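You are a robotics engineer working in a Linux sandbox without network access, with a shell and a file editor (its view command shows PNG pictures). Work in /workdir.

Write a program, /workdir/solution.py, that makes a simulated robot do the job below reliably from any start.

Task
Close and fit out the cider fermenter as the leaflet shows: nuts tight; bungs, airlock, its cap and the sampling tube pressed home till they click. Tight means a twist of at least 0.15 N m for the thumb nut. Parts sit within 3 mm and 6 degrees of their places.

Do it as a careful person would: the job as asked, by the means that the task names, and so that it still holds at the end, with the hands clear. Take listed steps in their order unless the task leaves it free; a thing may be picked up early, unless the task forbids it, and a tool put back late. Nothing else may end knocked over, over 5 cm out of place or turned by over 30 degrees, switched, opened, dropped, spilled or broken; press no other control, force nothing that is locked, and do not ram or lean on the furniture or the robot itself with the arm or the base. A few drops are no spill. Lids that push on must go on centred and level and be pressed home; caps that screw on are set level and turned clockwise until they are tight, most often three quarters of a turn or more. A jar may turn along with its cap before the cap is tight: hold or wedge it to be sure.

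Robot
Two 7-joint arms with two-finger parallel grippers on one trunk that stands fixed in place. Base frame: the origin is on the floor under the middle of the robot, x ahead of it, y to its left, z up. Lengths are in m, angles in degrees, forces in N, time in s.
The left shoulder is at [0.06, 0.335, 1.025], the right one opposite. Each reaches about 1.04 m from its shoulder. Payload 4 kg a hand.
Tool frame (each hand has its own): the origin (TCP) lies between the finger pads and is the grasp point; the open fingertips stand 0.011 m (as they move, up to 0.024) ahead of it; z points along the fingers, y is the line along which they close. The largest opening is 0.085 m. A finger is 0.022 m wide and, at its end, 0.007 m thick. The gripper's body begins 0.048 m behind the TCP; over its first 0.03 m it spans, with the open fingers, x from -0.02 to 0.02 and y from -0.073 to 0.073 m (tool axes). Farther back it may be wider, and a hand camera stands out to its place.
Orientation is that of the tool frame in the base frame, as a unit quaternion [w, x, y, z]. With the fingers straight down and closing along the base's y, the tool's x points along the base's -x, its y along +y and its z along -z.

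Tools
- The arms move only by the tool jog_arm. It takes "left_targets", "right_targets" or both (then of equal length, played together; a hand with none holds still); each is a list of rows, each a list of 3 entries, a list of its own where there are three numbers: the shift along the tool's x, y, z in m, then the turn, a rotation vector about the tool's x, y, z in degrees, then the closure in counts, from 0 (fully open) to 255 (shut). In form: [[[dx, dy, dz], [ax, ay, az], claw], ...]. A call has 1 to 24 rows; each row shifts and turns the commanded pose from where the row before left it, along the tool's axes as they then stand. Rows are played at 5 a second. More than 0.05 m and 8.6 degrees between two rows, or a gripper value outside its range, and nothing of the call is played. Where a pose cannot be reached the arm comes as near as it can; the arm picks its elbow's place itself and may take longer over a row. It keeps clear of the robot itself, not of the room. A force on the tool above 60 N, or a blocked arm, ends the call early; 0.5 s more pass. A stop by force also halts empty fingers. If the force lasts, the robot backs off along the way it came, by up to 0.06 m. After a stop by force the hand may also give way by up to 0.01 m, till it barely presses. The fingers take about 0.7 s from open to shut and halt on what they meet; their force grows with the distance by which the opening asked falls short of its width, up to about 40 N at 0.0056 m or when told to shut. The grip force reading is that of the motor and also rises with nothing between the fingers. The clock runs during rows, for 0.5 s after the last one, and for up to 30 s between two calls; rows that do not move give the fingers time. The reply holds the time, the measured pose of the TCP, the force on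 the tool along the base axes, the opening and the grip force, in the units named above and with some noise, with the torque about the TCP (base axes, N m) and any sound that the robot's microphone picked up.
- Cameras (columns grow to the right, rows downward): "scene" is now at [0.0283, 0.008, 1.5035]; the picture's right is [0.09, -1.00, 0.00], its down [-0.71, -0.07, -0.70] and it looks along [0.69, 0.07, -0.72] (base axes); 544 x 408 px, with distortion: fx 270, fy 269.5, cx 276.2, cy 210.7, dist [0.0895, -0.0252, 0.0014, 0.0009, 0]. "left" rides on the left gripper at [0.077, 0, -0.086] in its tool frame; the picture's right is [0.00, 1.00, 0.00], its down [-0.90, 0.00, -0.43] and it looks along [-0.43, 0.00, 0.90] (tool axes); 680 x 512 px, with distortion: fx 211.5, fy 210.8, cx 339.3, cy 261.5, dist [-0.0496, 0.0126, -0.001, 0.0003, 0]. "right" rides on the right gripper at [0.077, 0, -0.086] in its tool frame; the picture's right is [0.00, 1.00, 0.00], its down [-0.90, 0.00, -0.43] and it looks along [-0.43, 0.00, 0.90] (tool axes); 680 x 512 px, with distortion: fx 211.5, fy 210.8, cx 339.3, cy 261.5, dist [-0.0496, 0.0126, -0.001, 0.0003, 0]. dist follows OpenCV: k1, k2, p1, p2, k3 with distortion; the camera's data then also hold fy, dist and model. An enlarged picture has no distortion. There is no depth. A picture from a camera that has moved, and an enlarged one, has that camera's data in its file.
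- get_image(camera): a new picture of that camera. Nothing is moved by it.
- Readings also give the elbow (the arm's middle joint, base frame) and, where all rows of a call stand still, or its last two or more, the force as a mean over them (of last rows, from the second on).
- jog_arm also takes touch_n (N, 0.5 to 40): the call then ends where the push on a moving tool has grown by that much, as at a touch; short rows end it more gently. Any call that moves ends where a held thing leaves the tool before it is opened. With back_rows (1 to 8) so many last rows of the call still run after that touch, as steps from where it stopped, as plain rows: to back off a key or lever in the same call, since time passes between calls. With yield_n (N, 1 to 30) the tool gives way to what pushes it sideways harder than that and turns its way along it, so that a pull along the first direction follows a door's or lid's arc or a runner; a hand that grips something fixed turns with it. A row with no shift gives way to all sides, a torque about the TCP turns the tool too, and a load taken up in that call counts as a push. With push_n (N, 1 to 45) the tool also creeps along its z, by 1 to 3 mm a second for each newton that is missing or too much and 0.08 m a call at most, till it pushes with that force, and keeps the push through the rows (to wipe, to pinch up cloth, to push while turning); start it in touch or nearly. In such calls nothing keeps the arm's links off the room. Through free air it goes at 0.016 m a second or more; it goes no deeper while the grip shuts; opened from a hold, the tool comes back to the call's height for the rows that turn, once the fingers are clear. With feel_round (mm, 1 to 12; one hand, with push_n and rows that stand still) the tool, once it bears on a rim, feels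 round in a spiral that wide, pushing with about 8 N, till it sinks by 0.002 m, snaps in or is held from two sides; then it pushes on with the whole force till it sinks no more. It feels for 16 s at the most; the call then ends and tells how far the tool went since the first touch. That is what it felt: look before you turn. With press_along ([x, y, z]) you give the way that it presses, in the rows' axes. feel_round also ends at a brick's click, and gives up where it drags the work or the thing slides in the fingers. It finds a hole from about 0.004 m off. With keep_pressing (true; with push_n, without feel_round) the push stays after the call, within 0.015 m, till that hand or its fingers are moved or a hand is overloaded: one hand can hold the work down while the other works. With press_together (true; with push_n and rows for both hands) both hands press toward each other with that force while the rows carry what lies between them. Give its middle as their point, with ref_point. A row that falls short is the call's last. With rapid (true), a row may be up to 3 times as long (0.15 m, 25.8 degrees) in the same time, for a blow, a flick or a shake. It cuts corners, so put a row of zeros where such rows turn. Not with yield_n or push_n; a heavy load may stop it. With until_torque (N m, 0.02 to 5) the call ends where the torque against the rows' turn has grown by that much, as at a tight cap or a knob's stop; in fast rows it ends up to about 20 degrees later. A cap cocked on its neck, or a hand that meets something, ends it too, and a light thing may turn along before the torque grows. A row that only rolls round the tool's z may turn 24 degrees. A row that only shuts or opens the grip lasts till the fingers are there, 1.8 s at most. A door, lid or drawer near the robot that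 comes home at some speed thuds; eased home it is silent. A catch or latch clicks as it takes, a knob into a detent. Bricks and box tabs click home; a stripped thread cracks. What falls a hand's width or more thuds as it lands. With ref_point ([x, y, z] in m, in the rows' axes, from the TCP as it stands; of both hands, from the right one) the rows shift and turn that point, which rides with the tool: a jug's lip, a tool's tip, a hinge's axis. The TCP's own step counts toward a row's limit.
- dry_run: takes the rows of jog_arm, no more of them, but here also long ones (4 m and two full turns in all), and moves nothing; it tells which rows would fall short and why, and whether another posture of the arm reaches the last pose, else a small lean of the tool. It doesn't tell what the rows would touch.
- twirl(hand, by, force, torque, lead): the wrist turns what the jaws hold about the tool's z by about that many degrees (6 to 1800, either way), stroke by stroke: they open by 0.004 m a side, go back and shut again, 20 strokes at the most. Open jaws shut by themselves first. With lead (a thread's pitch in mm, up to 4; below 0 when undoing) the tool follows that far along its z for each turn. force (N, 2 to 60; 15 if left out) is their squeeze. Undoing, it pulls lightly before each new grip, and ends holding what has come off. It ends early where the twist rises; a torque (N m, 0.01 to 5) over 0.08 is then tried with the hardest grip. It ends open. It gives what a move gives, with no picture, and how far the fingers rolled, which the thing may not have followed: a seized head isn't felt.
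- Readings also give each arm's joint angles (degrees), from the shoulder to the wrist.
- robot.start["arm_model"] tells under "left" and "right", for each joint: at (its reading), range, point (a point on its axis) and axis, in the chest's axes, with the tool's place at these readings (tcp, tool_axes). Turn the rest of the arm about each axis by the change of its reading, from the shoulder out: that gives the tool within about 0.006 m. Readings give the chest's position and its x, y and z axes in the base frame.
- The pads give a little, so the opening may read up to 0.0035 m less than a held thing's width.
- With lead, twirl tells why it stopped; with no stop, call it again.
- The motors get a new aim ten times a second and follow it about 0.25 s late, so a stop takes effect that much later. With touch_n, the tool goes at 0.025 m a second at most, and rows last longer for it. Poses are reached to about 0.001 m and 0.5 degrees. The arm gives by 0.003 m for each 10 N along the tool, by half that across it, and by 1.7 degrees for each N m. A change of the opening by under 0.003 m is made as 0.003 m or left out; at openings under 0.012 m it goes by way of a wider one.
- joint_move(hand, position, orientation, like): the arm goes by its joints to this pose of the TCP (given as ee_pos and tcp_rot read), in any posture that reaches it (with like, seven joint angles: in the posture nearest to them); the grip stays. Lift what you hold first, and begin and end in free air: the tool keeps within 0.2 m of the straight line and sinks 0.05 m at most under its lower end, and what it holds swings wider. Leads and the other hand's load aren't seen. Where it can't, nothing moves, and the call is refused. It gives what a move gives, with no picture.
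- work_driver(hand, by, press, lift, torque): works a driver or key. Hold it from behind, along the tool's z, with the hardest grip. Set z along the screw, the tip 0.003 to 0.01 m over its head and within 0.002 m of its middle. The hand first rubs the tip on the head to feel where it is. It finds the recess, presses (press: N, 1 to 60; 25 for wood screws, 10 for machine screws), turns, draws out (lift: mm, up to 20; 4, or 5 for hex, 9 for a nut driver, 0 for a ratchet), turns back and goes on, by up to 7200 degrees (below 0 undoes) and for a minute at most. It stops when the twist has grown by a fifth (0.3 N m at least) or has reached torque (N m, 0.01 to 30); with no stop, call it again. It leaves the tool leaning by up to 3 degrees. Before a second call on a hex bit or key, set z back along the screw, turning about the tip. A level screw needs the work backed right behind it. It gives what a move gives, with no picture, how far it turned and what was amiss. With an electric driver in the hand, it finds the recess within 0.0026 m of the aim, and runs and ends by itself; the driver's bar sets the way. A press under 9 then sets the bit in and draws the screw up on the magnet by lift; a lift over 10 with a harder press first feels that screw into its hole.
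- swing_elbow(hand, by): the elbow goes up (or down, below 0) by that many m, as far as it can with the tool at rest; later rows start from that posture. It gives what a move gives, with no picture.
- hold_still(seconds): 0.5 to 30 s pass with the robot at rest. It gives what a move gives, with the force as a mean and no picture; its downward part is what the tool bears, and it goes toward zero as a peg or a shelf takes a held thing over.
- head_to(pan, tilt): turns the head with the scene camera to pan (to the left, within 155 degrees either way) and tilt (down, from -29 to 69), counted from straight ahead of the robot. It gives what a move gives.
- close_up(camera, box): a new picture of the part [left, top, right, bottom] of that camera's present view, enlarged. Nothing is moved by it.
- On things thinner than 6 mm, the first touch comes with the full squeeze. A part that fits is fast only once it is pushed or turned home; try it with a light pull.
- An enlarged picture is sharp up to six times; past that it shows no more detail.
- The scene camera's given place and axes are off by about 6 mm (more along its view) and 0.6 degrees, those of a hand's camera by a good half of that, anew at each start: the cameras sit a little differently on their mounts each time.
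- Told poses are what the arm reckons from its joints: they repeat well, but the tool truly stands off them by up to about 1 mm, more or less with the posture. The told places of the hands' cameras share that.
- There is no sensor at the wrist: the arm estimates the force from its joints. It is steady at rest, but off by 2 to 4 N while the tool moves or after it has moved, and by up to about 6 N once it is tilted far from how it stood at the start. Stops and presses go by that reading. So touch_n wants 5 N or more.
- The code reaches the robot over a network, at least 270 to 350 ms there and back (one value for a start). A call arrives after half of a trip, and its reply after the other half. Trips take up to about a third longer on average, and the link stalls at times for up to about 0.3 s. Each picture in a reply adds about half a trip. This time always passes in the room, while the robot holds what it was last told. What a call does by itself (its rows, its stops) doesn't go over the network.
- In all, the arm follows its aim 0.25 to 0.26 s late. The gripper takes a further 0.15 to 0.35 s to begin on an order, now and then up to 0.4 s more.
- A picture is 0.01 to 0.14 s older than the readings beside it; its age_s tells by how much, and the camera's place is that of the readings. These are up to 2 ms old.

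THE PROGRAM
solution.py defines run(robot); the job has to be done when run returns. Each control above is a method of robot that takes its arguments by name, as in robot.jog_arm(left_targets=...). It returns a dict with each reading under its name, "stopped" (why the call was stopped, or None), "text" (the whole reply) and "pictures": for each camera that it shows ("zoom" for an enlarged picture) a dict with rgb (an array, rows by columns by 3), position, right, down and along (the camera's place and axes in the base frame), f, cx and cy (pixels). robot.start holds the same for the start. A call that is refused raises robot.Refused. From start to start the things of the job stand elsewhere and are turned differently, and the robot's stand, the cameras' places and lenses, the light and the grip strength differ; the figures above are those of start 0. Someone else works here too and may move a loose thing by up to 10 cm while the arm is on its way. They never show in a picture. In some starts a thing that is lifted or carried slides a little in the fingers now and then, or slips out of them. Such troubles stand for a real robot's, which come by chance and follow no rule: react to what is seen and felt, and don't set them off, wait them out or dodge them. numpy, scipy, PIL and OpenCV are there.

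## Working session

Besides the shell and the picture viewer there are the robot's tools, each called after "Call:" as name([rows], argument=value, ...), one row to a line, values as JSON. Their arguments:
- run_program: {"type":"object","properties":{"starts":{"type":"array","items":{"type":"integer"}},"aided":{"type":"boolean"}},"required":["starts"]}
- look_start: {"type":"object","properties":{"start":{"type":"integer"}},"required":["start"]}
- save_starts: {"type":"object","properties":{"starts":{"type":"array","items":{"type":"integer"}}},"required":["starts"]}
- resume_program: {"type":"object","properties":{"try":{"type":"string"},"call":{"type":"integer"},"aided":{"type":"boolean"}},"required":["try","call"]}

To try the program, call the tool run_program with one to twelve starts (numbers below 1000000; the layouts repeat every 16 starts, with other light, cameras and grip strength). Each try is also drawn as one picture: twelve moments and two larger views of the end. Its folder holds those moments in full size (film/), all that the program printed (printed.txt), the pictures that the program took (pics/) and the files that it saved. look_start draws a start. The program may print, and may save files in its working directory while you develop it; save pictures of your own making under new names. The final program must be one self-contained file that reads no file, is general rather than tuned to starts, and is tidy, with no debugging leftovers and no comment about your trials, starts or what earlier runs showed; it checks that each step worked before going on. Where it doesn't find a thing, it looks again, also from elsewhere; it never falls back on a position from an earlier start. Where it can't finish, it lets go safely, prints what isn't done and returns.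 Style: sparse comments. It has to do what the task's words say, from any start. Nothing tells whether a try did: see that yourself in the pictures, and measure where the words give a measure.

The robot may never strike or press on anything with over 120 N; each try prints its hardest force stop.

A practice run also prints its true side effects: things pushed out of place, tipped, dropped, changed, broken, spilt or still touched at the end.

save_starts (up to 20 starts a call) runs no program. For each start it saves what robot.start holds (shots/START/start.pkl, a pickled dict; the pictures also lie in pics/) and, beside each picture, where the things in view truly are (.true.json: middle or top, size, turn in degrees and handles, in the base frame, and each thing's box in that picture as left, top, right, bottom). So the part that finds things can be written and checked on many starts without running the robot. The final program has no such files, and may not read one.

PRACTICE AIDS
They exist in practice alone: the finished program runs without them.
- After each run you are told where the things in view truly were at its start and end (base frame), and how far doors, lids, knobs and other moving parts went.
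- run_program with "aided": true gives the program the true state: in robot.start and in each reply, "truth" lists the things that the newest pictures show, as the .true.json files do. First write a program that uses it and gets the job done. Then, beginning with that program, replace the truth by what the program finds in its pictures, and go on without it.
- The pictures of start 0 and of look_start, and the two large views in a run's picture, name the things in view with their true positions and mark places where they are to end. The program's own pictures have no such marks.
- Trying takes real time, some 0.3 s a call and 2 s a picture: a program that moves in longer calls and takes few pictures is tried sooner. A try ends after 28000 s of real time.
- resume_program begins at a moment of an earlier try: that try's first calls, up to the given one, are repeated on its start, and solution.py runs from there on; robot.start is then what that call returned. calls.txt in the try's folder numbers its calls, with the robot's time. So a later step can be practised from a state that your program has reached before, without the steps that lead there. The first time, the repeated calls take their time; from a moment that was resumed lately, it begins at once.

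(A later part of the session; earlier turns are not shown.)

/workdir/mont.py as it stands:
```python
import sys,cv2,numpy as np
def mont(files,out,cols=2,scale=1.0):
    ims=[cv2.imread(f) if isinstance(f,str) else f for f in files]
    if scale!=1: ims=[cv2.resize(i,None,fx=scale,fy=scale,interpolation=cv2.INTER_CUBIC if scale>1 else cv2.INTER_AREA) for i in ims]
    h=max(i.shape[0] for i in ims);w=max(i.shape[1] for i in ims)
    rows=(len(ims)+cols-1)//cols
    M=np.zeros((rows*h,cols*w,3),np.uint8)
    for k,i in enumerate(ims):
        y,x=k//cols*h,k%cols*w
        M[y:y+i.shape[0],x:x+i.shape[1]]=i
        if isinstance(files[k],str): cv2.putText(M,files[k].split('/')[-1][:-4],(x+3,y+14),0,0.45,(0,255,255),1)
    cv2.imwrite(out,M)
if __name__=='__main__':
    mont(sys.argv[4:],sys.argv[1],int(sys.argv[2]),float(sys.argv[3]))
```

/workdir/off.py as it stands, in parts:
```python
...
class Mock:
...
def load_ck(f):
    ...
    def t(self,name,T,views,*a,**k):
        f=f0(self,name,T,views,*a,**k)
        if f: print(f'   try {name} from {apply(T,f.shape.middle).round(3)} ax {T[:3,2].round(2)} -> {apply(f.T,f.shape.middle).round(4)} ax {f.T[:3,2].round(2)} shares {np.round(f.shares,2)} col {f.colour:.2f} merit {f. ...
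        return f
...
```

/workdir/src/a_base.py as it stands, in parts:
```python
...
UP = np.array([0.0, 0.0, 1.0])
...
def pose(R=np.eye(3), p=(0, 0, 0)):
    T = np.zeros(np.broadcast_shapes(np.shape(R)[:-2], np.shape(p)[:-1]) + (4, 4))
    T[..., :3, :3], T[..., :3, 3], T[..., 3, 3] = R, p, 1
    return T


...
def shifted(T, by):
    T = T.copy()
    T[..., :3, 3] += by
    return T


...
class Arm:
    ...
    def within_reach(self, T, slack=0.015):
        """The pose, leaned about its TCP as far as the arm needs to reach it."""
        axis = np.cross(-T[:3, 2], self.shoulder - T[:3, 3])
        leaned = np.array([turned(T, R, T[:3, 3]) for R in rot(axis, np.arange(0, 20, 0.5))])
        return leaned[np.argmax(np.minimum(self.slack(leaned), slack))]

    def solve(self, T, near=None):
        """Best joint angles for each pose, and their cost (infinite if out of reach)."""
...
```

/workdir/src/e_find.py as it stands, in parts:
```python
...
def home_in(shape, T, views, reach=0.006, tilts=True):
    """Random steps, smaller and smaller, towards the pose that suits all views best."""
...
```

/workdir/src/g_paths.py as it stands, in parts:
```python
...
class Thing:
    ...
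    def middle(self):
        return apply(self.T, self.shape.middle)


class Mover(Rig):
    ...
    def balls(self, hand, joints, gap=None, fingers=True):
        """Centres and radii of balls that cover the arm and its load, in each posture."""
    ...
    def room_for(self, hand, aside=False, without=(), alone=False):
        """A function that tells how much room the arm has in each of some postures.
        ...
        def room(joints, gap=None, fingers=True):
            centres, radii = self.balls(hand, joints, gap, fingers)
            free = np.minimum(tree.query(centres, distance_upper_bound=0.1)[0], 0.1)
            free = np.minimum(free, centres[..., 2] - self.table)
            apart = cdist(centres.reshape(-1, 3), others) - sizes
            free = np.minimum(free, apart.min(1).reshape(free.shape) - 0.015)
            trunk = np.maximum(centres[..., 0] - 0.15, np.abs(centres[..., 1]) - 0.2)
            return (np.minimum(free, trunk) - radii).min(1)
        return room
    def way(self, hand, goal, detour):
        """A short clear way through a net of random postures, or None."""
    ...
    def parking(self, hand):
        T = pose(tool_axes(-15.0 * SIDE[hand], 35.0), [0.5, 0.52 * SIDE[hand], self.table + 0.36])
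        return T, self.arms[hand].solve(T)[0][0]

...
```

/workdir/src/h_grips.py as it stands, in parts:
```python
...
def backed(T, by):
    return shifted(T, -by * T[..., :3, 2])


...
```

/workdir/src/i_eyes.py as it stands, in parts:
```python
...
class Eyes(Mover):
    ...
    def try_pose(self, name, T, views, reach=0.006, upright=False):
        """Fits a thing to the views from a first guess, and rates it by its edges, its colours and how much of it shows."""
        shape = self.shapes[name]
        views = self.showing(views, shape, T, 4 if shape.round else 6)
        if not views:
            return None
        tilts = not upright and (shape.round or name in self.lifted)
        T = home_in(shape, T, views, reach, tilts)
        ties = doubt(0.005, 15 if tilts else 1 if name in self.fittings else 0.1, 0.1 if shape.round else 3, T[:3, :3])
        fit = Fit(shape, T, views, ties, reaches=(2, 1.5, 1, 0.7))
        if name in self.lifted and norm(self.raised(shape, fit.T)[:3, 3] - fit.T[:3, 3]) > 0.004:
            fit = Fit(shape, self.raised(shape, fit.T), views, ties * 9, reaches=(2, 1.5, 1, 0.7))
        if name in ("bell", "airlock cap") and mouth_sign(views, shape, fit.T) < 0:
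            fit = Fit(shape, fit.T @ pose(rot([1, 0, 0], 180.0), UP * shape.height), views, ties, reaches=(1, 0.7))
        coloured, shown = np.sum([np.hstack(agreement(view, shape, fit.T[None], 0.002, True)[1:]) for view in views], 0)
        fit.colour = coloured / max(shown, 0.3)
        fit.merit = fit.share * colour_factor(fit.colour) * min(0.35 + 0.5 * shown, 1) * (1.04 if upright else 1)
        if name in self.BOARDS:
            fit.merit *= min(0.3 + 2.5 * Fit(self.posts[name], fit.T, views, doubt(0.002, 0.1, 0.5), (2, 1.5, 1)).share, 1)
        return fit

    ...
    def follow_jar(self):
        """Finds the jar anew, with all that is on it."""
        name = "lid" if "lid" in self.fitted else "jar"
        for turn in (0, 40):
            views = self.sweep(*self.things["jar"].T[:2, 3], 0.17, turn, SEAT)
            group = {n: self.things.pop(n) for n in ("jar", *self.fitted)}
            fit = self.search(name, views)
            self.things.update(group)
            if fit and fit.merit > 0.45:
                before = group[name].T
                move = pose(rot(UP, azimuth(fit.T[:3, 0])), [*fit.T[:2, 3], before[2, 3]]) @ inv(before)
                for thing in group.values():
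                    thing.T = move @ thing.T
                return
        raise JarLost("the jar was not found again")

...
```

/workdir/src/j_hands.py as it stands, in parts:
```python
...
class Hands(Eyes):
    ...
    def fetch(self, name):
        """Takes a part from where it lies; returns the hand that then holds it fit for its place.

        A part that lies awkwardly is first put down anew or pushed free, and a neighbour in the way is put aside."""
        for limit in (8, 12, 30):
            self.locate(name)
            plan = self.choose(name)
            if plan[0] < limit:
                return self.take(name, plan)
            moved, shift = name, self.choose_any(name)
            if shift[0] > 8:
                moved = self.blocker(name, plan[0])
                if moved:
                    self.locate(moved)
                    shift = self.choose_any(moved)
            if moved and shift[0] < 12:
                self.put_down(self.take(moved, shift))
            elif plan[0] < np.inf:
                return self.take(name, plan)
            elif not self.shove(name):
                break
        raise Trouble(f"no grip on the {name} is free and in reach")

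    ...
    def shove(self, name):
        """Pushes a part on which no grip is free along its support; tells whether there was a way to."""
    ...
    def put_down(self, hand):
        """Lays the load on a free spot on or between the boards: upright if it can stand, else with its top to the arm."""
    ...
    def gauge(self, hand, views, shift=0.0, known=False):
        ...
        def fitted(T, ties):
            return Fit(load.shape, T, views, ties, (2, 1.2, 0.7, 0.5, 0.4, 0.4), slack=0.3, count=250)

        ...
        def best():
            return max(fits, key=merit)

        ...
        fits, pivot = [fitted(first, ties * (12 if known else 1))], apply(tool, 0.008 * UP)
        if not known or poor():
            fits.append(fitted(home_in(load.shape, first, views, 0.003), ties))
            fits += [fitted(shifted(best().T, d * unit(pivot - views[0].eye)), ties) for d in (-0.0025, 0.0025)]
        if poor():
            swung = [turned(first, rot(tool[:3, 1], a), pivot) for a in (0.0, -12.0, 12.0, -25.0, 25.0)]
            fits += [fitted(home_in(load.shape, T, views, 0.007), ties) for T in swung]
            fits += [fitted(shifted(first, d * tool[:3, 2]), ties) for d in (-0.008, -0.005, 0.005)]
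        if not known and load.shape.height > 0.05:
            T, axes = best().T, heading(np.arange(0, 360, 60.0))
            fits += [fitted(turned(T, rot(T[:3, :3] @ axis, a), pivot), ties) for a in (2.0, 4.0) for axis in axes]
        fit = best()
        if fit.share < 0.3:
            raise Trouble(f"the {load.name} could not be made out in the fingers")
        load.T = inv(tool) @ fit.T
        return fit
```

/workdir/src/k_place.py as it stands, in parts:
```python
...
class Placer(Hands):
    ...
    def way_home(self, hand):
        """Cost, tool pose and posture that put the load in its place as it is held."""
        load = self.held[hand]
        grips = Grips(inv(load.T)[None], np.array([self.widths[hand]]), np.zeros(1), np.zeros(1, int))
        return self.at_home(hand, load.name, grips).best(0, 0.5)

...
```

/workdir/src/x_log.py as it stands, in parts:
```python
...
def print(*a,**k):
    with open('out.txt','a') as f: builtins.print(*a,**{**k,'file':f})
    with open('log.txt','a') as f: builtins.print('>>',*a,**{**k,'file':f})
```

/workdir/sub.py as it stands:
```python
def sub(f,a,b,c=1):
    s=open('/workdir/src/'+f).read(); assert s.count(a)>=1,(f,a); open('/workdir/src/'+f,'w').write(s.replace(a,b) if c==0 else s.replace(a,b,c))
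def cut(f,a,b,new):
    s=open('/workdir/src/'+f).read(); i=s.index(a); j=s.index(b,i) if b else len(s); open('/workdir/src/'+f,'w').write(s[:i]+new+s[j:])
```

```bash
cd /workdir && ./lg 039_start136 905 931 200; echo; ./lg 039_start139 1244 1267 200; python3 mont.py /tmp/a.png 3 0.6 runs/039_start136/p091[0-9].png runs/039_start136/p0920.png; ls runs/039_start136/p091*.png
```

```text
#905 jog left {} rows=2 t=2278.5 p=[0.5565, -0.2127, 0.8327] q=[35, 53, -18, 74, 15, 26, 4] F=[-1.9, 0.6, 3.1] gap=0.0041 | 
>>    seize left ('thermometer', 0.0041) # 905
#906 jog left {} rows=2 t=2279.7 p=[0.5561, -0.2124, 0.8461] q=[35, 52, -18, 73, 15, 27, 4] F=[-2.2, 0.5, 1.1] gap=0.0041 | 
#907 jog left {} rows=4 t=2281.3 p=[0.556, -0.1606, 0.8763] q=[29, 46, -21, 81, 14, 27, 8] F=[-0.1, 0.2, 1.7] gap=0.0041 | 
#908 jm right {to [0.5, -0.52, 1.101], } rows=0 t=2286.1 p=[0.4996, -0.5198, 1.1005] q=[-97, 23, -78, 97, 0, 50, 41] F=[0.5, -0.3, 0.9] gap=0.0493 | 
#909 jm left {to [0.578, -0.184, 0.879], } rows=0 t=2288.4 p=[0.5779, -0.1847, 0.8788] q=[30, 50, -19, 72, 2, 31, -18] F=[-1.6, -0.8, 2.3] gap=0.0041 | 
>> DROP thermometer from [ 0.582 -0.197  0.855] # 909
#910 jog left {} rows=2 t=2290.0 p=[0.578, -0.1845, 0.8784] q=[30, 50, -19, 72, 2, 31, -18] F=[-1.8, -0.5, 1.6] gap=0.016 | 
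#911 jog left {} rows=2 t=2291.6 p=[0.5778, -0.1846, 0.8782] q=[30, 50, -19, 72, 2, 31, -18] F=[-1.7, -0.5, 1.7] gap=0.0041 | 
#912 hold_still  {'seconds': 1.5}
#913 get_image  {'camera': 'scene'}
>>    truth thermometer [0.57, -0.208, 0.811] -179.0 161
#914 jm left {to [0.619, -0.278, 0.945], } rows=0 t=2301.8 p=[0.6187, -0.2777, 0.9448] q=[30, 60, -15, 46, -29, 48, -110] F=[-2.9, 1.5, 2.0] gap=0.0041 | 
#915 jog right {} rows=2 t=2304.3 p=[0.4997, -0.5206, 1.1007] q=[-97, 23, -78, 97, 0, 50, 41] F=[1.3, -1.9, 0.2] gap=0.0853 | 
#916 jm right {to [0.534, -0.379, 0.982], } rows=0 t=2307.0 p=[0.5343, -0.3786, 0.9818] q=[-61, 48, -41, 89, -31, 69, 30] F=[-0.2, -2.6, 0.0] gap=0.0853 | 
#917 close_up  {'camera': 'right', 
#918 jm right {to [0.537, -0.368, 0.998], } rows=0 t=2311.6 p=[0.5366, -0.3681, 0.9982] q=[-60, 46, -20, 127, -92, 71, -8] F=[0.4, -2.4, 1.2] gap=0.0853 | 
#919 close_up  {'camera': 'right', 
#920 close_up  {'camera': 'left', 
>> Trouble: the thermometer could not be made out in the fingers.
>>       at gauge:2304 < pass_over:2257 < w:2827 < take:2105 < fetch:2115 < install:2641 Trouble call 920
>> == checkpoint trouble: call 920 t=2311.6 cpu=274
#921 hold_still  {'seconds': 1.0}
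#922 jm right {to [0.5, -0.52, 1.101], } rows=0 t=2323.5 p=[0.5, -0.5199, 1.1007] q=[-97, 23, -77, 97, 0, 50, 41] F=[-0.3, -1.4, 0.4] gap=0.0853 | 
#923 jm left {to [0.598, -0.272, 0.995], } rows=0 t=2326.3 p=[0.5983, -0.2718, 0.9946] q=[27, 55, -18, 54, -38, 45, -75] F=[-1.9, 1.1, 2.6] gap=0.0041 | 
#924 jog right {} rows=2 t=2327.5 p=[0.5, -0.5199, 1.1007] q=[-97, 23, -77, 97, 0, 50, 41] F=[-0.1, -1.7, 0.3] gap=0.0853 | 
#925 jm right {to [0.519, -0.391, 1.015], } rows=0 t=2331.0 p=[0.5186, -0.3908, 1.0145] q=[-63, 60, -35, 88, -48, 87, 14] F=[-1.7, -0.3, 2.6] gap=0.0853 | 
#926 close_up  {'camera': 'right', 
#927 jm right {to [0.538, -0.36, 1.074], } rows=0 t=2334.1 p=[0.5378, -0.3603, 1.0745] q=[-35, 32, -24, 69, -17, 90, 23] F=[0.4, -1.5, 0.4] gap=0.0853 | 
#928 close_up  {'camera': 'right', 
#929 close_up  {'camera': 'left', 
>> Trouble: the thermometer could not be made out in the fingers.
>>       at gauge:2304 < pass_over:2257 < w:2827 < install:2643 Trouble call 929
>> == checkpoint trouble: call 929 t=2334.1 cpu=278
#930 hold_still  {'seconds': 1.0}
#931 jm left {to [0.649, -0.261, 0.968], } rows=0 t=2342.6 p=[0.6478, -0.2612, 0.9678] q=[26, 69, -18, 27, -36, 65, -56] F=[-2.1, 0.4, 3.8] gap=0.0041 | 

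#1244 jog left {} rows=2 t=3415.9 p=[0.5854, -0.0651, 0.7641] q=[31, 59, -18, 111, -30, -47, 24] F=[-2.5, 1.4, 3.8] gap=0.016 | 
>>    seize left ('sampling tube', 0.016) # 1244
#1245 jog left {} rows=2 t=3417.1 p=[0.5851, -0.0649, 0.7782] q=[31, 56, -18, 111, -31, -46, 25] F=[-1.6, 0.5, -0.1] gap=0.016 | 
#1246 jog left {} rows=4 t=3419.5 p=[0.5857, -0.0647, 0.8372] q=[31, 48, -18, 112, -37, -39, 30] F=[-0.7, -0.2, 0.4] gap=0.016 | 
>> sampling tube left 0.016 lean 53 3419.5
#1247 jm right {to [0.5, -0.52, 1.101], } rows=0 t=3423.7 p=[0.4998, -0.5205, 1.101] q=[-98, 24, -78, 97, 1, 50, 41] F=[0.2, 1.0, 1.5] gap=0.026 | 
>> Trouble: no clear way for the left arm.
>>       at travel:1327 < stand_off:1998 < bring:2388 < install:2645 NoWay call 1247
>> == checkpoint trouble: call 1247 t=3423.7 cpu=764
#1248 hold_still  {'seconds': 1.0}
>> sampling tube left 0.016 lean 53 3425.9
>> Trouble: no clear way for the left arm.
>>       at travel:1327 < stand_off:1998 < bring:2388 < install:2645 NoWay call 1248
>> == checkpoint trouble: call 1248 t=3425.9 cpu=764
#1249 hold_still  {'seconds': 1.0}
>> sampling tube left 0.016 lean 53 3428.4
>> Trouble: no clear way for the left arm.
>>       at travel:1327 < stand_off:1998 < bring:2388 < install:2645 NoWay call 1249
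>> == checkpoint trouble: call 1249 t=3428.4 cpu=765
#1250 hold_still  {'seconds': 1.0}
>> sampling tube left 0.016 lean 53 3431.1
>> Trouble: no clear way for the left arm.
>>       at travel:1327 < stand_off:1998 < bring:2388 < install:2645 NoWay call 1250
>> == checkpoint trouble: call 1250 t=3431.1 cpu=766
>> GIVING UP sampling tube it failed too often
#1251 hold_still  {'seconds': 1.0}
#1252 jm left {to [0.516, 0.278, 0.957], } rows=0 t=3442.8 p=[0.5163, 0.2781, 0.9562] q=[-42, 30, -70, 111, 50, 47, 61] F=[0.0, -0.2, 2.3] gap=0.016 | 
#1253 jm left {to [0.5, 0.52, 1.101], } rows=0 t=3446.5 p=[0.5008, 0.52, 1.1008] q=[-96, 23, -77, 97, 0, 50, 41] F=[-0.7, -0.5, 0.7] gap=0.016 | 
#1254 hold_still  {'seconds': 1.0}
#1255 hold_still  {'seconds': 1.0}
#1256 hold_still  {'seconds': 1.0}
>> == checkpoint sampling tube: call 1256 t=3451.9 cpu=768
#1257 hold_still  {'seconds': 1.0}
#1258 hold_still  {'seconds': 1.0}
#1259 hold_still  {'seconds': 1.0}
#1260 hold_still  {'seconds': 1.0}
runs/039_start136/p0917.png
runs/039_start136/p0919.png
```

View /tmp/a.png

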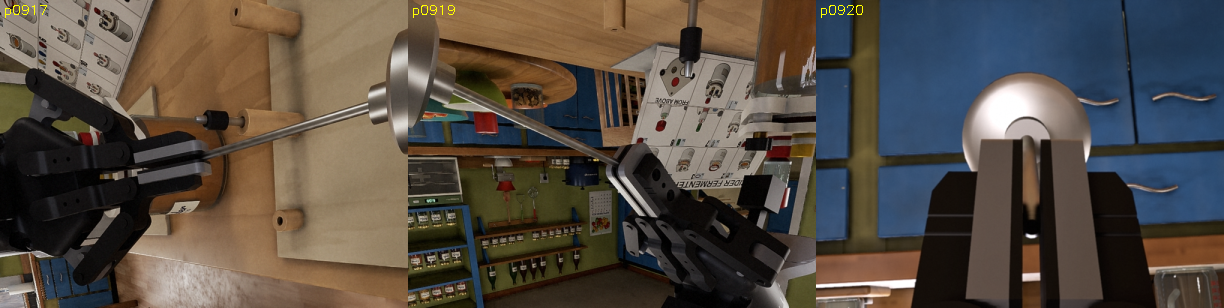

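```bash
cd /workdir && cat > t_tmp.py <<'EOF'
from off import *
for f,hand in (('runs/039_start136/ck_929.pkl','left'),('runs/039_start139/ck_1248.pkl','left')):
    g=load_ck(f); load=g.held[hand]; print(f,load.name,'axis in tool',load.T[:3,2].round(2),'middle',load.middle)
    g.travel=lambda *a,**k:(print('travel',a[1][:3,3]),1/0)
    try: g.put_down(hand)
    except Exception as e: print(repr(e))
    del g.travel
cost,tool,joints=g.way_home(hand); print(cost,tool[:3,3],joints.round(),g.joints(hand))
over = shifted(tool, UP * (g.fittings[load.name].entry + 0.012))
starts = np.array([shifted(backed(over, b), UP * h) for b, h in ((0, 0.03), (0.02, 0.02), (0.03, 0.04), (0.05, 0.06))])
poses = np.array([g.arms[hand].within_reach(T) for T in starts])
postures, cost = g.arms[hand].solve(poses, joints); print(postures.round(),cost,g.room_for(hand,True)(postures),g.room_for(hand)(postures))
print('now',g.room_for(hand)(g.joints(hand)[None]), g.claims)
print(g.way(hand,postures[0],False))
print([ (n,t.middle.round(3)) for n,t in g.things.items()])
EOF
./py t_tmp.py; grep REFUSED runs/039_start139/log.txt | tail -5 | cut -c1-400
```

```text
runs/039_start136/ck_929.pkl thermometer axis in tool [-0.5  -0.    0.87] middle [-0.002  -0.      0.0268]
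Trouble('there is no place to put the thermometer down')
runs/039_start139/ck_1248.pkl sampling tube axis in tool [-0.57  0.   -0.82] middle [0.0186 0.     0.0541]
Trouble('there is no place to put the sampling tube down')
0.32514303799740446 [ 0.6589 -0.0412  0.9536] [ 39.  54. -18.  50.  51.  77.  87.] [ 31.1  48.  -18.  111.8 -36.6 -39.1  29.5]
[[ 42.  53. -17.  28.  49.  93. 103.]
 [ 43.  52. -17.  28.  49.  94. 103.]
 [ 44.  51. -17.  25.  49.  96. 105.]
 [ 45.  49. -17.  24.  50.  97. 106.]] [0.3492 0.3505 0.3771 0.385 ] [ 0.0034  0.0002 -0.0041 -0.0124] [ 0.0034  0.0002 -0.0041 -0.0124]
now [0.0157] {'left': [array([ 39.4058,  53.7755, -17.9832,  50.3603,  51.01  ,  76.5764,  87.3253]), array([ 41.1837,  51.7776, -17.5504,  35.4164,  48.6591,  88.6381,  98.7302]), array([ 42.0411,  51.3069, -18.2423,  47.8401,  49.9142,  81.7371,  88.5526])], 'right': []}
None
[('jar', array([ 0.701, -0.005,  0.828])), ('lid board', array([0.706, 0.338, 0.752])), ('airlock board', array([ 0.679, -0.288,  0.779])), ('seal ring', array([ 0.688, -0.005,  0.891])), ('lid', array([ 0.702, -0.006,  0.905])), ('first nut', array([0.687, 0.078, 0.912])), ('second nut', array([ 0.689, -0.089,  0.912])), ('red bung', array([ 0.719, -0.006,  0.914])), ('blue bung', array([0.672, 0.021, 0.913])), ('yellow bung', array([ 0.673, -0.033,  0.913])), ('airlock body', array([ 0.719, -0.006,  0.941])), ('bell', array([ 0.719, -0.006,  0.964])), ('airlock cap', array([ 0.719, -0.006,  0.975])), ('thermometer', array([1.048, 0.403, 0.749]))]
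REFUSED joint_move joint_move was refused: it found no way there; nothing moved right from [20.0, 56.0, -18.0, 37.0, -32.0, 52.0, -40.0] to [30.0, 57.0, -17.0, 29.0, 16.0, 80.0, -8.0] other [-22.0, 69.0, -16.0, 26.0, -36.0, 113.0, -37.0]
REFUSED joint_move joint_move was refused: it found no way there; nothing moved left from [49.0, 77.0, -19.0, 16.0, 43.0, 64.0, 104.0] to [31.0, 63.0, -25.0, 35.0, -3.0, 42.0, -1.0] other [-97.0, 23.0, -78.0, 97.0, 0.0, 50.0, 41.0]
REFUSED joint_move joint_move was refused: it found no way there; nothing moved left from [49.0, 77.0, -19.0, 16.0, 43.0, 64.0, 104.0] to [40.0, 70.0, -22.0, 26.0, 20.0, 53.0, 52.0] other [-97.0, 23.0, -78.0, 97.0, 0.0, 50.0, 41.0]
REFUSED joint_move joint_move was refused: it found no way there; nothing moved left from [40.0, 71.0, -23.0, 25.0, 21.0, 53.0, 52.0] to [31.0, 63.0, -25.0, 35.0, -3.0, 42.0, -1.0] other [-97.0, 23.0, -78.0, 97.0, 0.0, 50.0, 41.0]
REFUSED joint_move joint_move was refused: it found no way there; nothing moved left from [31.0, 64.0, -24.0, 35.0, -3.0, 42.0, -1.0] to [24.0, 52.0, -19.0, 65.0, -31.0, 38.0, -101.0] other [-97.0, 23.0, -78.0, 97.0, 0.0, 50.0, 41.0]
```

```bash
cd /workdir && cat >> t_tmp.py <<'EOF'
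C,r=g.balls(hand,postures[:1]); C=C[0]
for n,P in {**{n:t.points for n,t in g.things.items()},**g.clutter}.items():
    if len(P):
        d=cdist(C,P)-r[:,None]; i,j=np.unravel_index(d.argmin(),d.shape)
        if d.min()<0.05: print(n,d.min().round(4),i,C[i],r[i],P[j])
O,s=g.balls('right',g.parking('right')[1][None]); d=cdist(C,O[0])-r[:,None]-s-0.015; print('other',d.min())
print('trunk',(np.maximum(C[:,0]-0.15,np.abs(C[:,1])-0.2)-r).round(3)[-10:],C[-10:])
print(tool.round(2))
EOF
./py t_tmp.py | tail -22; sed -n '/^class Arm/,/^$^/p' src/a_base.py | head -90
```

```text
now [0.0157] {'left': [array([ 39.4058,  53.7755, -17.9832,  50.3603,  51.01  ,  76.5764,  87.3253]), array([ 41.1837,  51.7776, -17.5504,  35.4164,  48.6591,  88.6381,  98.7302]), array([ 42.0411,  51.3069, -18.2423,  47.8401,  49.9142,  81.7371,  88.5526])], 'right': []}
None
[('jar', array([ 0.701, -0.005,  0.828])), ('lid board', array([0.706, 0.338, 0.752])), ('airlock board', array([ 0.679, -0.288,  0.779])), ('seal ring', array([ 0.688, -0.005,  0.891])), ('lid', array([ 0.702, -0.006,  0.905])), ('first nut', array([0.687, 0.078, 0.912])), ('second nut', array([ 0.689, -0.089,  0.912])), ('red bung', array([ 0.719, -0.006,  0.914])), ('blue bung', array([0.672, 0.021, 0.913])), ('yellow bung', array([ 0.673, -0.033,  0.913])), ('airlock body', array([ 0.719, -0.006,  0.941])), ('bell', array([ 0.719, -0.006,  0.964])), ('airlock cap', array([ 0.719, -0.006,  0.975])), ('thermometer', array([1.048, 0.403, 0.749]))]
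yellow bung 0.0392 48 [ 0.6712 -0.0341  0.9697] 0.004 [ 0.6679 -0.0353  0.9267]
airlock body 0.0326 44 [ 0.6762 -0.0311  0.9839] 0.004 [ 0.7043 -0.0127  0.9695]
bell 0.0364 44 [ 0.6762 -0.0311  0.9839] 0.004 [ 0.7103 -0.0098  0.9805]
airlock cap 0.0261 44 [ 0.6762 -0.0311  0.9839] 0.004 [ 0.7028 -0.0171  0.9856]
other 0.2830526721460989
trunk [0.519 0.517 0.27  0.237 0.203 0.17  0.136 0.102 0.053 0.003] [[ 0.6733 -0.0329  0.9697]
 [ 0.6712 -0.0341  0.9697]
 [ 0.4754 -0.0967  1.3287]
 [ 0.4418 -0.0563  1.3191]
 [ 0.4082 -0.0158  1.3095]
 [ 0.3746  0.0247  1.2999]
 [ 0.341   0.0651  1.2903]
 [ 0.3074  0.1056  1.2807]
 [ 0.2579  0.1504  1.2295]
 [ 0.2084  0.1953  1.1784]]
[[-0.7  -0.51  0.5   0.66]
 [-0.42  0.86  0.29 -0.04]
 [-0.58 -0.   -0.82  0.95]
 [ 0.    0.    0.    1.  ]]
class Arm:
    """An ideal shoulder-elbow-wrist chain: enough to judge reach and to choose postures."""

    SWIVELS = np.radians(np.arange(-75, 76, 15.0))

    def __init__(self, hand, start):
        model = start["arm_model"][hand]
        points = np.array(model["point"])
        self.side = SIDE[hand]
        self.shoulder = np.array(start["chest position"]) + [*points[0, :2], points[1, 2]]
        self.upper, self.fore = norm(points[3] - points[1]), norm(points[5] - points[3])
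        self.tool = norm(np.array(model["tcp"]) - points[5])
        self.limits = np.array(model["range"])
        self.signs = np.array([-self.side, 1, self.side, 1, self.side, 1, self.side])

    def forward(self, joints):
        """Tool poses, elbows and wrists."""
        q = (np.radians(joints) * self.signs).T
        R = spin(2, q[0]) @ spin(1, q[1])
        elbow = self.shoulder + self.upper * R[..., 2]
        R = R @ spin(2, q[2]) @ spin(1, q[3])
        wrist = elbow + self.fore * R[..., 2]
        R = R @ spin(2, q[4]) @ spin(1, q[5]) @ spin(2, q[6] + np.pi)
        return pose(R, wrist + self.tool * R[..., 2]), elbow, wrist

    def slack(self, T):
        """How much farther the arm could stretch at these poses."""
        wrist = T[..., :3, 3] - self.tool * T[..., :3, 2]
        return self.upper + self.fore - norm(wrist - self.shoulder)

    def within_reach(self, T, slack=0.015):
        """The pose, leaned about its TCP as far as the arm needs to reach it."""
        axis = np.cross(-T[:3, 2], self.shoulder - T[:3, 3])
        leaned = np.array([turned(T, R, T[:3, 3]) for R in rot(axis, np.arange(0, 20, 0.5))])
        return leaned[np.argmax(np.minimum(self.slack(leaned), slack))]

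    def solve(self, T, near=None):
        """Best joint angles for each pose, and their cost (infinite if out of reach)."""
        T = np.reshape(T, (-1, 1, 4, 4))
        wrist = T[..., :3, 3] - self.tool * T[..., :3, 2] - self.shoulder
        span = norm(wrist)[..., None]
        d = wrist / span
        reach = np.minimum(span, self.upper + self.fore - 1e-4)
        along = (self.upper ** 2 - self.fore ** 2 + reach ** 2) / (2 * reach)
        high = unit(UP - d * d[..., 2:])
        swivel = self.SWIVELS[None, :, None]
        out = np.cos(swivel) * high + np.sin(swivel) * self.side * np.cross(high, d)
        elbow = along * d + np.sqrt(np.maximum(self.upper ** 2 - along ** 2, 0)) * out
        u, f = unit(elbow), unit(reach * d - elbow)
        q1, q2 = np.arctan2(u[..., 1], u[..., 0]), np.arccos(u[..., 2])
        R = spin(2, q1) @ spin(1, q2)
        f = np.einsum("...ji,...j->...i", R, f)
        q3, q4 = np.arctan2(f[..., 1], f[..., 0]), np.arccos(np.clip(f[..., 2], -1, 1))
        W = np.swapaxes(R @ spin(2, q3) @ spin(1, q4), -1, -2) @ T[..., :3, :3]
        q5, q6 = np.arctan2(W[..., 1, 2], W[..., 0, 2]), np.arccos(np.clip(W[..., 2, 2], -1, 1))
        q7 = np.arctan2(W[..., 2, 1], -W[..., 2, 0]) - np.pi
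        q = np.degrees(np.stack([q1, q2, q3, q4, q5, q6, q7], -1))
        q = np.concatenate([q, q * [1, 1, 1, 1, 1, -1, 1] + [0, 0, 0, 0, 180, 0, 180]], 1)
        q = (q * self.signs + 180) % 360 - 180
        margin = np.minimum(q - self.limits[:, 0], self.limits[:, 1] - q)
        cost = (np.maximum(1 - margin / [40, 20, 40, 15, 40, 15, 40], 0) ** 2).sum(-1) * 2
        cost += np.tile((np.degrees(self.SWIVELS) - 15) / 90, 2) ** 2
        cost += ((q[..., 4] / 180) ** 2 + (q[..., 6] / 180) ** 2) * 0.5
        cost += np.maximum(1 - np.abs(q[..., 5]) / 25, 0) + 0.3 * (q[..., 5] < 0)
        if near is not None:
            cost += np.abs(q - near).max(-1) / 150
        cost[(margin.min(-1) < 1.5) | (span[..., 0] > self.upper + self.fore - 0.001)] = np.inf
        best, rows = cost.argmin(1), np.arange(len(q))
        return q[rows, best], cost[rows, best]
```

```bash
cd /workdir && ./lg 039_start137 125 160 200; grep "try jar" runs/039_start137/log.txt | head -12; python3 mont.py /tmp/a.png 3 0.6 runs/039_start137/p012[1-4].png runs/039_start137/p0129.png runs/039_start137/p014[0-8].png runs/039_start137/p015[0-4].png 2>&1 | tail -1
```

```text
#125 jog right {} rows=2 t=327.6 p=[0.4766, -0.4503, 1.0261] q=[-86, 13, -75, 112, 14, 39, 74] F=[-1.3, 0.2, 0.4] gap=0.0209 | 
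#126 jm right {to [0.889, -0.526, 1.248], } rows=0 t=331.8 p=[0.8887, -0.5249, 1.2475] q=[-42, 46, -36, 67, 68, -24, 34] F=[-1.8, 1.6, 0.3] gap=0.0209 | 
#127 jm right {to [0.766, -0.065, 0.872], } rows=0 t=336.1 p=[0.7656, -0.0645, 0.8732] q=[1, 79, 2, 24, 120, -86, -3] F=[-2.0, 1.0, 0.1] gap=0.0209 | 
#128 jog right {} rows=4 t=337.7 p=[0.7623, -0.0099, 0.837] q=[5, 81, 2, 24, 119, -81, -3] F=[-1.0, 0.3, -0.1] gap=0.0209 | 
#129 close_up  {'camera': 'right', 
#130 jog right {} rows=1 t=339.5 p=[0.7623, 0.0068, 0.8284] q=[6, 83, 2, 23, 119, -80, -4] F=[-1.4, 0.9, 1.1] gap=0.0209 | 
#131 jog right {'touch_n': 7} rows=9 t=342.1 p=[0.7615, 0.0281, 0.8143] q=[8, 85, 3, 21, 118, -78, -5] F=[-0.8, 0.5, 0.8] gap=0.0209 | 
#132 jog right {} rows=2 t=343.9 p=[0.7615, 0.0283, 0.8143] q=[8, 84, 3, 21, 118, -78, -5] F=[-1.2, 1.0, 0.8] gap=0.0099 | 
>>    seize right ('seal ring', 0.0099) # 132
#133 jog right {} rows=14 t=348.2 p=[0.7565, 0.0278, 0.8831] q=[9, 79, 6, 19, 118, -84, -13] F=[1.5, -1.9, -6.2] gap=0.0104 | stops so far: 1 ; stopped in row 14 (right hand): the arm was blocked
#134 jog right {} rows=5 t=350.1 p=[0.7231, 0.0271, 0.9229] q=[10, 68, 6, 37, 117, -81, -9] F=[-2.1, 1.2, -8.4] gap=0.0104 | stops so far: 1
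>> seal ring right 0.0104 lean 56 350.1
#135 jm left {to [0.5, 0.52, 1.101], } rows=0 t=354.7 p=[0.4997, 0.5203, 1.1008] q=[-97, 23, -77, 97, -1, 50, 42] F=[-0.2, -2.5, -1.5] gap=0.0853 | stops so far: 1
REFUSED jm joint_move was refused: it found no way there; nothing moved right from [10.0, 68.0, 6.0, 36.0, 117.0, -81.0, -8.0] to [20.0, 62.0, 6.0, 44.0, 10.0, -29.0, -26.0] other [-97.0, 23.0, -77.0,
#136 jm right {to [0.872, 0.096, 1.164], } rows=0 t=359.3 p=[0.8717, 0.0956, 1.1646] q=[14, 65, 5, 40, 64, -55, -17] F=[-3.4, 1.9, 1.1] gap=0.0099 | stops so far: 1
#137 jm right {to [0.977, 0.0, 1.201], } rows=0 t=363.0 p=[0.9775, -0.0002, 1.201] q=[20, 62, 6, 44, 11, -29, -27] F=[-2.0, 1.5, 1.1] gap=0.0099 | stops so far: 1
#138 jm right {to [0.951, 0.026, 1.072], } rows=0 t=366.7 p=[0.9508, 0.0269, 1.0725] q=[26, 59, 7, 48, -40, -3, -39] F=[-1.9, 1.9, 0.8] gap=0.0099 | stops so far: 1
REFUSED jm joint_move was refused: it found no way there; nothing moved right from [26.0, 59.0, 7.0, 48.0, -40.0, -3.0, -39.0] to [30.0, 56.0, 6.0, 52.0, -97.0, 23.0, -45.0] other [-97.0, 23.0, -77.0,
#139 jm right {to [0.891, 0.109, 1.042], } rows=0 t=369.2 p=[0.8904, 0.1088, 1.0428] q=[28, 57, 6, 50, -66, 10, -44] F=[-1.3, 1.8, -0.1] gap=0.0099 | stops so far: 1
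#140 jm right {to [0.823, 0.202, 1.08], } rows=0 t=371.8 p=[0.823, 0.2024, 1.0805] q=[31, 56, 8, 52, -98, 24, -45] F=[-0.9, 1.3, -0.1] gap=0.0099 | stops so far: 1
#141 jm right {to [0.73, 0.065, 0.958], } rows=0 t=374.3 p=[0.7303, 0.0646, 0.9588] q=[20, 45, -1, 86, -105, 27, -57] F=[-0.9, 1.7, -0.1] gap=0.0099 | stops so far: 1
#142 jog right {} rows=2 t=375.5 p=[0.7309, 0.0646, 0.9291] q=[20, 48, 0, 87, -112, 29, -49] F=[1.3, 2.1, 3.8] gap=0.0099 | stops so far: 1
#143 jog right {} rows=1 t=376.5 p=[0.7308, 0.0655, 0.9295] q=[20, 48, 0, 86, -110, 28, -50] F=[1.5, 1.1, 4.5] gap=0.0099 | stops so far: 1
#144 jog right {} rows=1 t=377.5 p=[0.7308, 0.0652, 0.929] q=[20, 48, 0, 87, -111, 28, -50] F=[2.5, 1.2, 5.3] gap=0.0099 | stops so far: 1
#145 jog left {} rows=2 t=378.7 p=[0.4999, 0.5202, 1.1008] q=[-97, 23, -77, 97, -1, 50, 42] F=[0.3, -3.2, -1.0] gap=0.0853 | stops so far: 1
#146 close_up  {'camera': 'right', 
#147 jm left {to [0.601, 0.159, 0.994], } rows=0 t=384.3 p=[0.6009, 0.1584, 0.994] q=[-26, 29, -30, 112, -76, 31, 6] F=[-0.7, -0.8, -0.6] gap=0.0853 | stops so far: 1
#148 close_up  {'camera': 'left', 
>> Trouble: the jar could not be made out.
>>       at register:2331 < measure:2408 < line_up:2433 < enter:2465 < install:2647 JarLost call 148
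>> == checkpoint trouble: call 148 t=384.3 cpu=92
#149 hold_still  {'seconds': 1.0}
#150 jog right {} rows=1 t=389.4 p=[0.7304, 0.0652, 0.9278] q=[20, 48, 0, 87, -111, 28, -50] F=[0.6, 0.8, 4.7] gap=0.0099 | stops so far: 1
#151 jm left {to [0.599, 0.21, 1.106], } rows=0 t=392.8 p=[0.5991, 0.2101, 1.1062] q=[-1, 14, -1, 89, -28, 53, 14] F=[-2.8, -1.6, -1.5] gap=0.0853 | stops so far: 1
#152 close_up  {'camera': 'left', 
#153 jm left {to [0.635, 0.068, 1.141], } rows=0 t=396.0 p=[0.6353, 0.0681, 1.1418] q=[0, 36, -12, 54, -34, 80, 27] F=[-1.8, -0.8, -0.1] gap=0.0853 | stops so far: 1
#154 jm left {to [0.644, 0.062, 1.136], } rows=0 t=399.4 p=[0.6442, 0.0622, 1.1364] q=[31, 52, 5, 9, 10, 112, 62] F=[-1.5, 1.0, 0.0] gap=0.0853 | stops so far: 1
#155 close_up  {'camera': 'left', 
#156 jm left {to [0.623, 0.216, 1.124], } rows=0 t=406.0 p=[0.6238, 0.2164, 1.1243] q=[-27, 29, -53, 71, 13, 67, 97] F=[-1.2, 0.1, 0.0] gap=0.0853 | stops so far: 1
#157 close_up  {'camera': 'left', 
>> seal ring right 0.0099 lean 60 406.0
#158 jm right {to [0.73, 0.065, 0.958], } rows=0 t=408.5 p=[0.7303, 0.0655, 0.9579] q=[20, 45, -1, 86, -104, 27, -57] F=[-1.5, 1.5, 0.2] gap=0.0099 | stops so far: 1
#159 jog right {} rows=2 t=409.7 p=[0.7303, 0.0658, 0.9281] q=[20, 48, -1, 87, -111, 28, -49] F=[-2.6, 1.4, 0.7] gap=0.0099 | stops so far: 1
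#160 jog left {} rows=2 t=411.0 p=[0.6239, 0.2163, 1.124] q=[-27, 29, -53, 70, 13, 67, 97] F=[-1.2, 0.1, -0.5] gap=0.0853 | stops so far: 1
   try jar [152, 155] at [0.7113 0.0834 0.8277] tilt 0 share 0.52 col 0.41 merit 0.31
   try jar [152, 155] at [0.7134 0.0996 0.8234] tilt 0 share 0.24 col 0.39 merit 0.20
   try jar [152, 155] at [0.697  0.0783 0.8265] tilt 0 share 0.23 col 0.43 merit 0.13
   try jar [152, 155] at [0.6915 0.1025 0.8271] tilt 0 share 0.22 col 0.27 merit 0.16
   try jar [152, 155] at [0.6991 0.0839 0.8229] tilt 0 share 0.23 col 0.40 merit 0.14
   try jar [152, 155] at [0.9394 0.3435 0.8299] tilt 0 share 0.08 col 0.79 merit 0.06
   try jar [152, 155] at [0.9207 0.3462 0.8267] tilt 0 share 0.09 col 0.83 merit 0.07
   try jar [152, 155] at [0.9258 0.3682 0.8284] tilt 0 share 0.09 col 0.98 merit 0.05
   try jar [152, 155] at [0.9394 0.3707 0.824 ] tilt 0 share 0.10 col 0.94 merit 0.06
   try jar [152, 155] at [0.773  0.2607 0.827 ] tilt 0 share 0.08 col 0.25 merit 0.06
   try jar [152, 155] at [0.8321 0.2392 0.8239] tilt 0 share 0.06 col 0.33 merit 0.05
   try jar [152, 155] at [0.7697 0.2675 0.8227] tilt 0 share 0.07 col 0.29 merit 0.05
```

View /tmp/a.png

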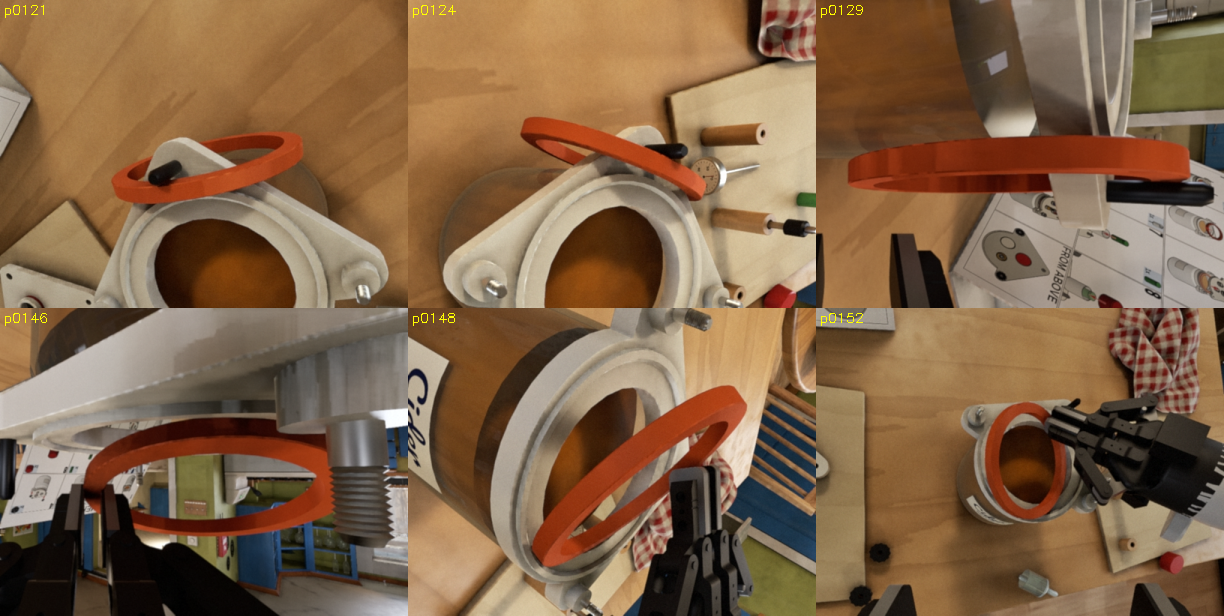

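```bash
cd /workdir && grep -n "checkpoint airlock cap" -A48 runs/039_start142/out.txt | cut -c1-170 | grep -v "choose_any\|^.*   at "; cat runs/032_start222/printed.txt; cat runs/031_start2{08,10,13}/printed.txt runs/032_start221/printed.txt | grep Trouble
```

```text
284:== checkpoint airlock cap: call 1259 t=3184.1 cpu=686
285-   locate thermometer [ 0.926 -0.137  0.752] m0.62 err [ 0.2 -1.3  0.8] tilt 81/81 # 1264
286-   choose thermometer none # 1264
319-   shove thermometer False # 1264
320-Trouble: no grip on the thermometer is free and in reach.
322-== checkpoint trouble: call 1264 t=3194.4 cpu=713
323-   locate thermometer [ 0.927 -0.139  0.75 ] m0.44 err [ 0.5 -2.6 -0.7] tilt 78/81 # 1269
324-   choose thermometer none # 1269
The seal ring is in place.
The lid is in place.
The first nut is tight.
The second nut is tight.
The red bung is clicked home.
The blue bung is clicked home.
The yellow bung is clicked home.
The airlock body is clicked home.
The bell is in place.
The airlock cap is clicked home.
Trouble: no grip on the thermometer is free and in reach.
Trouble: no grip on the thermometer is free and in reach.
The thermometer is in place.
The sampling tube is clicked home.
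The fermenter is closed and fitted out.
Trouble: no clear way for the left arm.
Trouble: no clear way for the right arm.
Trouble: the right arm was stopped on its way: stopped (right hand): the held thing left the tool; the commanded pose is now the measured one.
Trouble: the first nut is not where it was.
Trouble: no clear way for the right arm.
Trouble: the seal ring slipped out of the fingers.
Trouble: the right hand has no room to start from.
Trouble: the left hand has no room to start from.
```

```bash
cd /workdir && cat > /tmp/e3.py <<'EOF'
from sub import *
sub('j_hands.py','''            elif not self.shove(name):''','''            elif self.strictness > 0.75 or not self.shove(name):''')
sub('g_paths.py','''np.abs(centres[..., 1]) - 0.2)
''','''np.abs(centres[..., 1]) - 0.2) + 0.08 * (1 - self.strictness)
''')
sub('i_eyes.py','''        fit.colour = coloured / max(shown, 0.3)
''','''        fit.colour = 0.9 if name == "jar" else coloured / max(shown, 0.3)
''')
sub('i_eyes.py','''            if fit and fit.merit > 0.45:
                before = group''','''            if fit and fit.merit > 0.4:
                before = group''')
sub('j_hands.py','''        if not known and load.shape.height > 0.05:
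''','''        if best().share < 0.3 and load.shape.height > 0.05:
            slid = [first @ pose(p=UP * d) for d in np.arange(-0.06, 0.061, 0.012)]
            fits += [fitted(home_in(load.shape, T, views, 0.007), ties) for T in slid]
        if not known and load.shape.height > 0.05:
''')
EOF
PYTHONPATH=/workdir python3 /tmp/e3.py; grep -n "def colour_factor" -A5 src/*.py; grep -n "def home_in" -A22 src/e_find.py; grep -n "def share_from" -A8 src/d_fit.py
```

```text
src/e_find.py:23:def colour_factor(share):
src/e_find.py-24-    return np.minimum(share + 0.45, 1) * np.minimum(share / 0.25, 1)
src/e_find.py-25-
src/e_find.py-26-
src/e_find.py-27-def mouth_sign(views, shape, T):
src/e_find.py-28-    """Above zero if the ends of a cup are dark and light as its pose demands."""
131:def home_in(shape, T, views, reach=0.006, tilts=True):
132-    """Random steps, smaller and smaller, towards the pose that suits all views best."""
133-    dice = np.random.default_rng(1)
134-    for size in reach * np.array([1, 0.6, 0.35, 0.2]):
135-        steps = dice.normal(size=(150, 3))
136-        steps[0] = 0
137-        spins = np.outer(steps @ T[:3, 2], T[:3, 2])
138-        axes = (steps - spins) * tilts + spins * (not shape.round)
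139-        for turning in {False, axes.any()}:
140-            if turning:
141-                turns = Rotation.from_rotvec(axes * min(size / shape.main.radius * 0.8, 0.3)).as_matrix()
142-                poses = turned(T, turns, apply(T, shape.main.middle))
143-            else:
144-                poses = shifted(np.tile(T, (len(steps), 1, 1)), steps * size * (1, 1, 1 if shape.round or tilts else 0.4))
145-            scores = [agreement(view, shape, poses, max(size / 2, 0.001), True) for view in views]
146-            T = poses[np.argmax(sum(edges + 0.7 * colour for edges, colour, _ in scores))]
147-    return T
148-
149-
150-def along_lines(view, shape, floor):
151-    """Poses in which a long, thin shape would lie along one of the view's straight lines, with their merits."""
152-    edges = cv2.Canny(view.rgb, 60, 120) * ~view.covered([(s, T) for s, T in view.screens if s.solid])
153-    level = floor(view.eye)
272:    def share_from(self, pivot):
273-        """The share of the edges found, where those far from the pivot count more."""
274-        P, found, length = map(np.concatenate, zip(*self.marks))
275-        weights = length * (norm(P - pivot) + 0.01) ** 2
276-        return found @ weights / max(weights.sum(), 1e-12)
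277-
278-    def keep(self):
279-        """Leaves the views where they agree with the shape."""
280-        for view, T in zip(self.views, self.poses):
```

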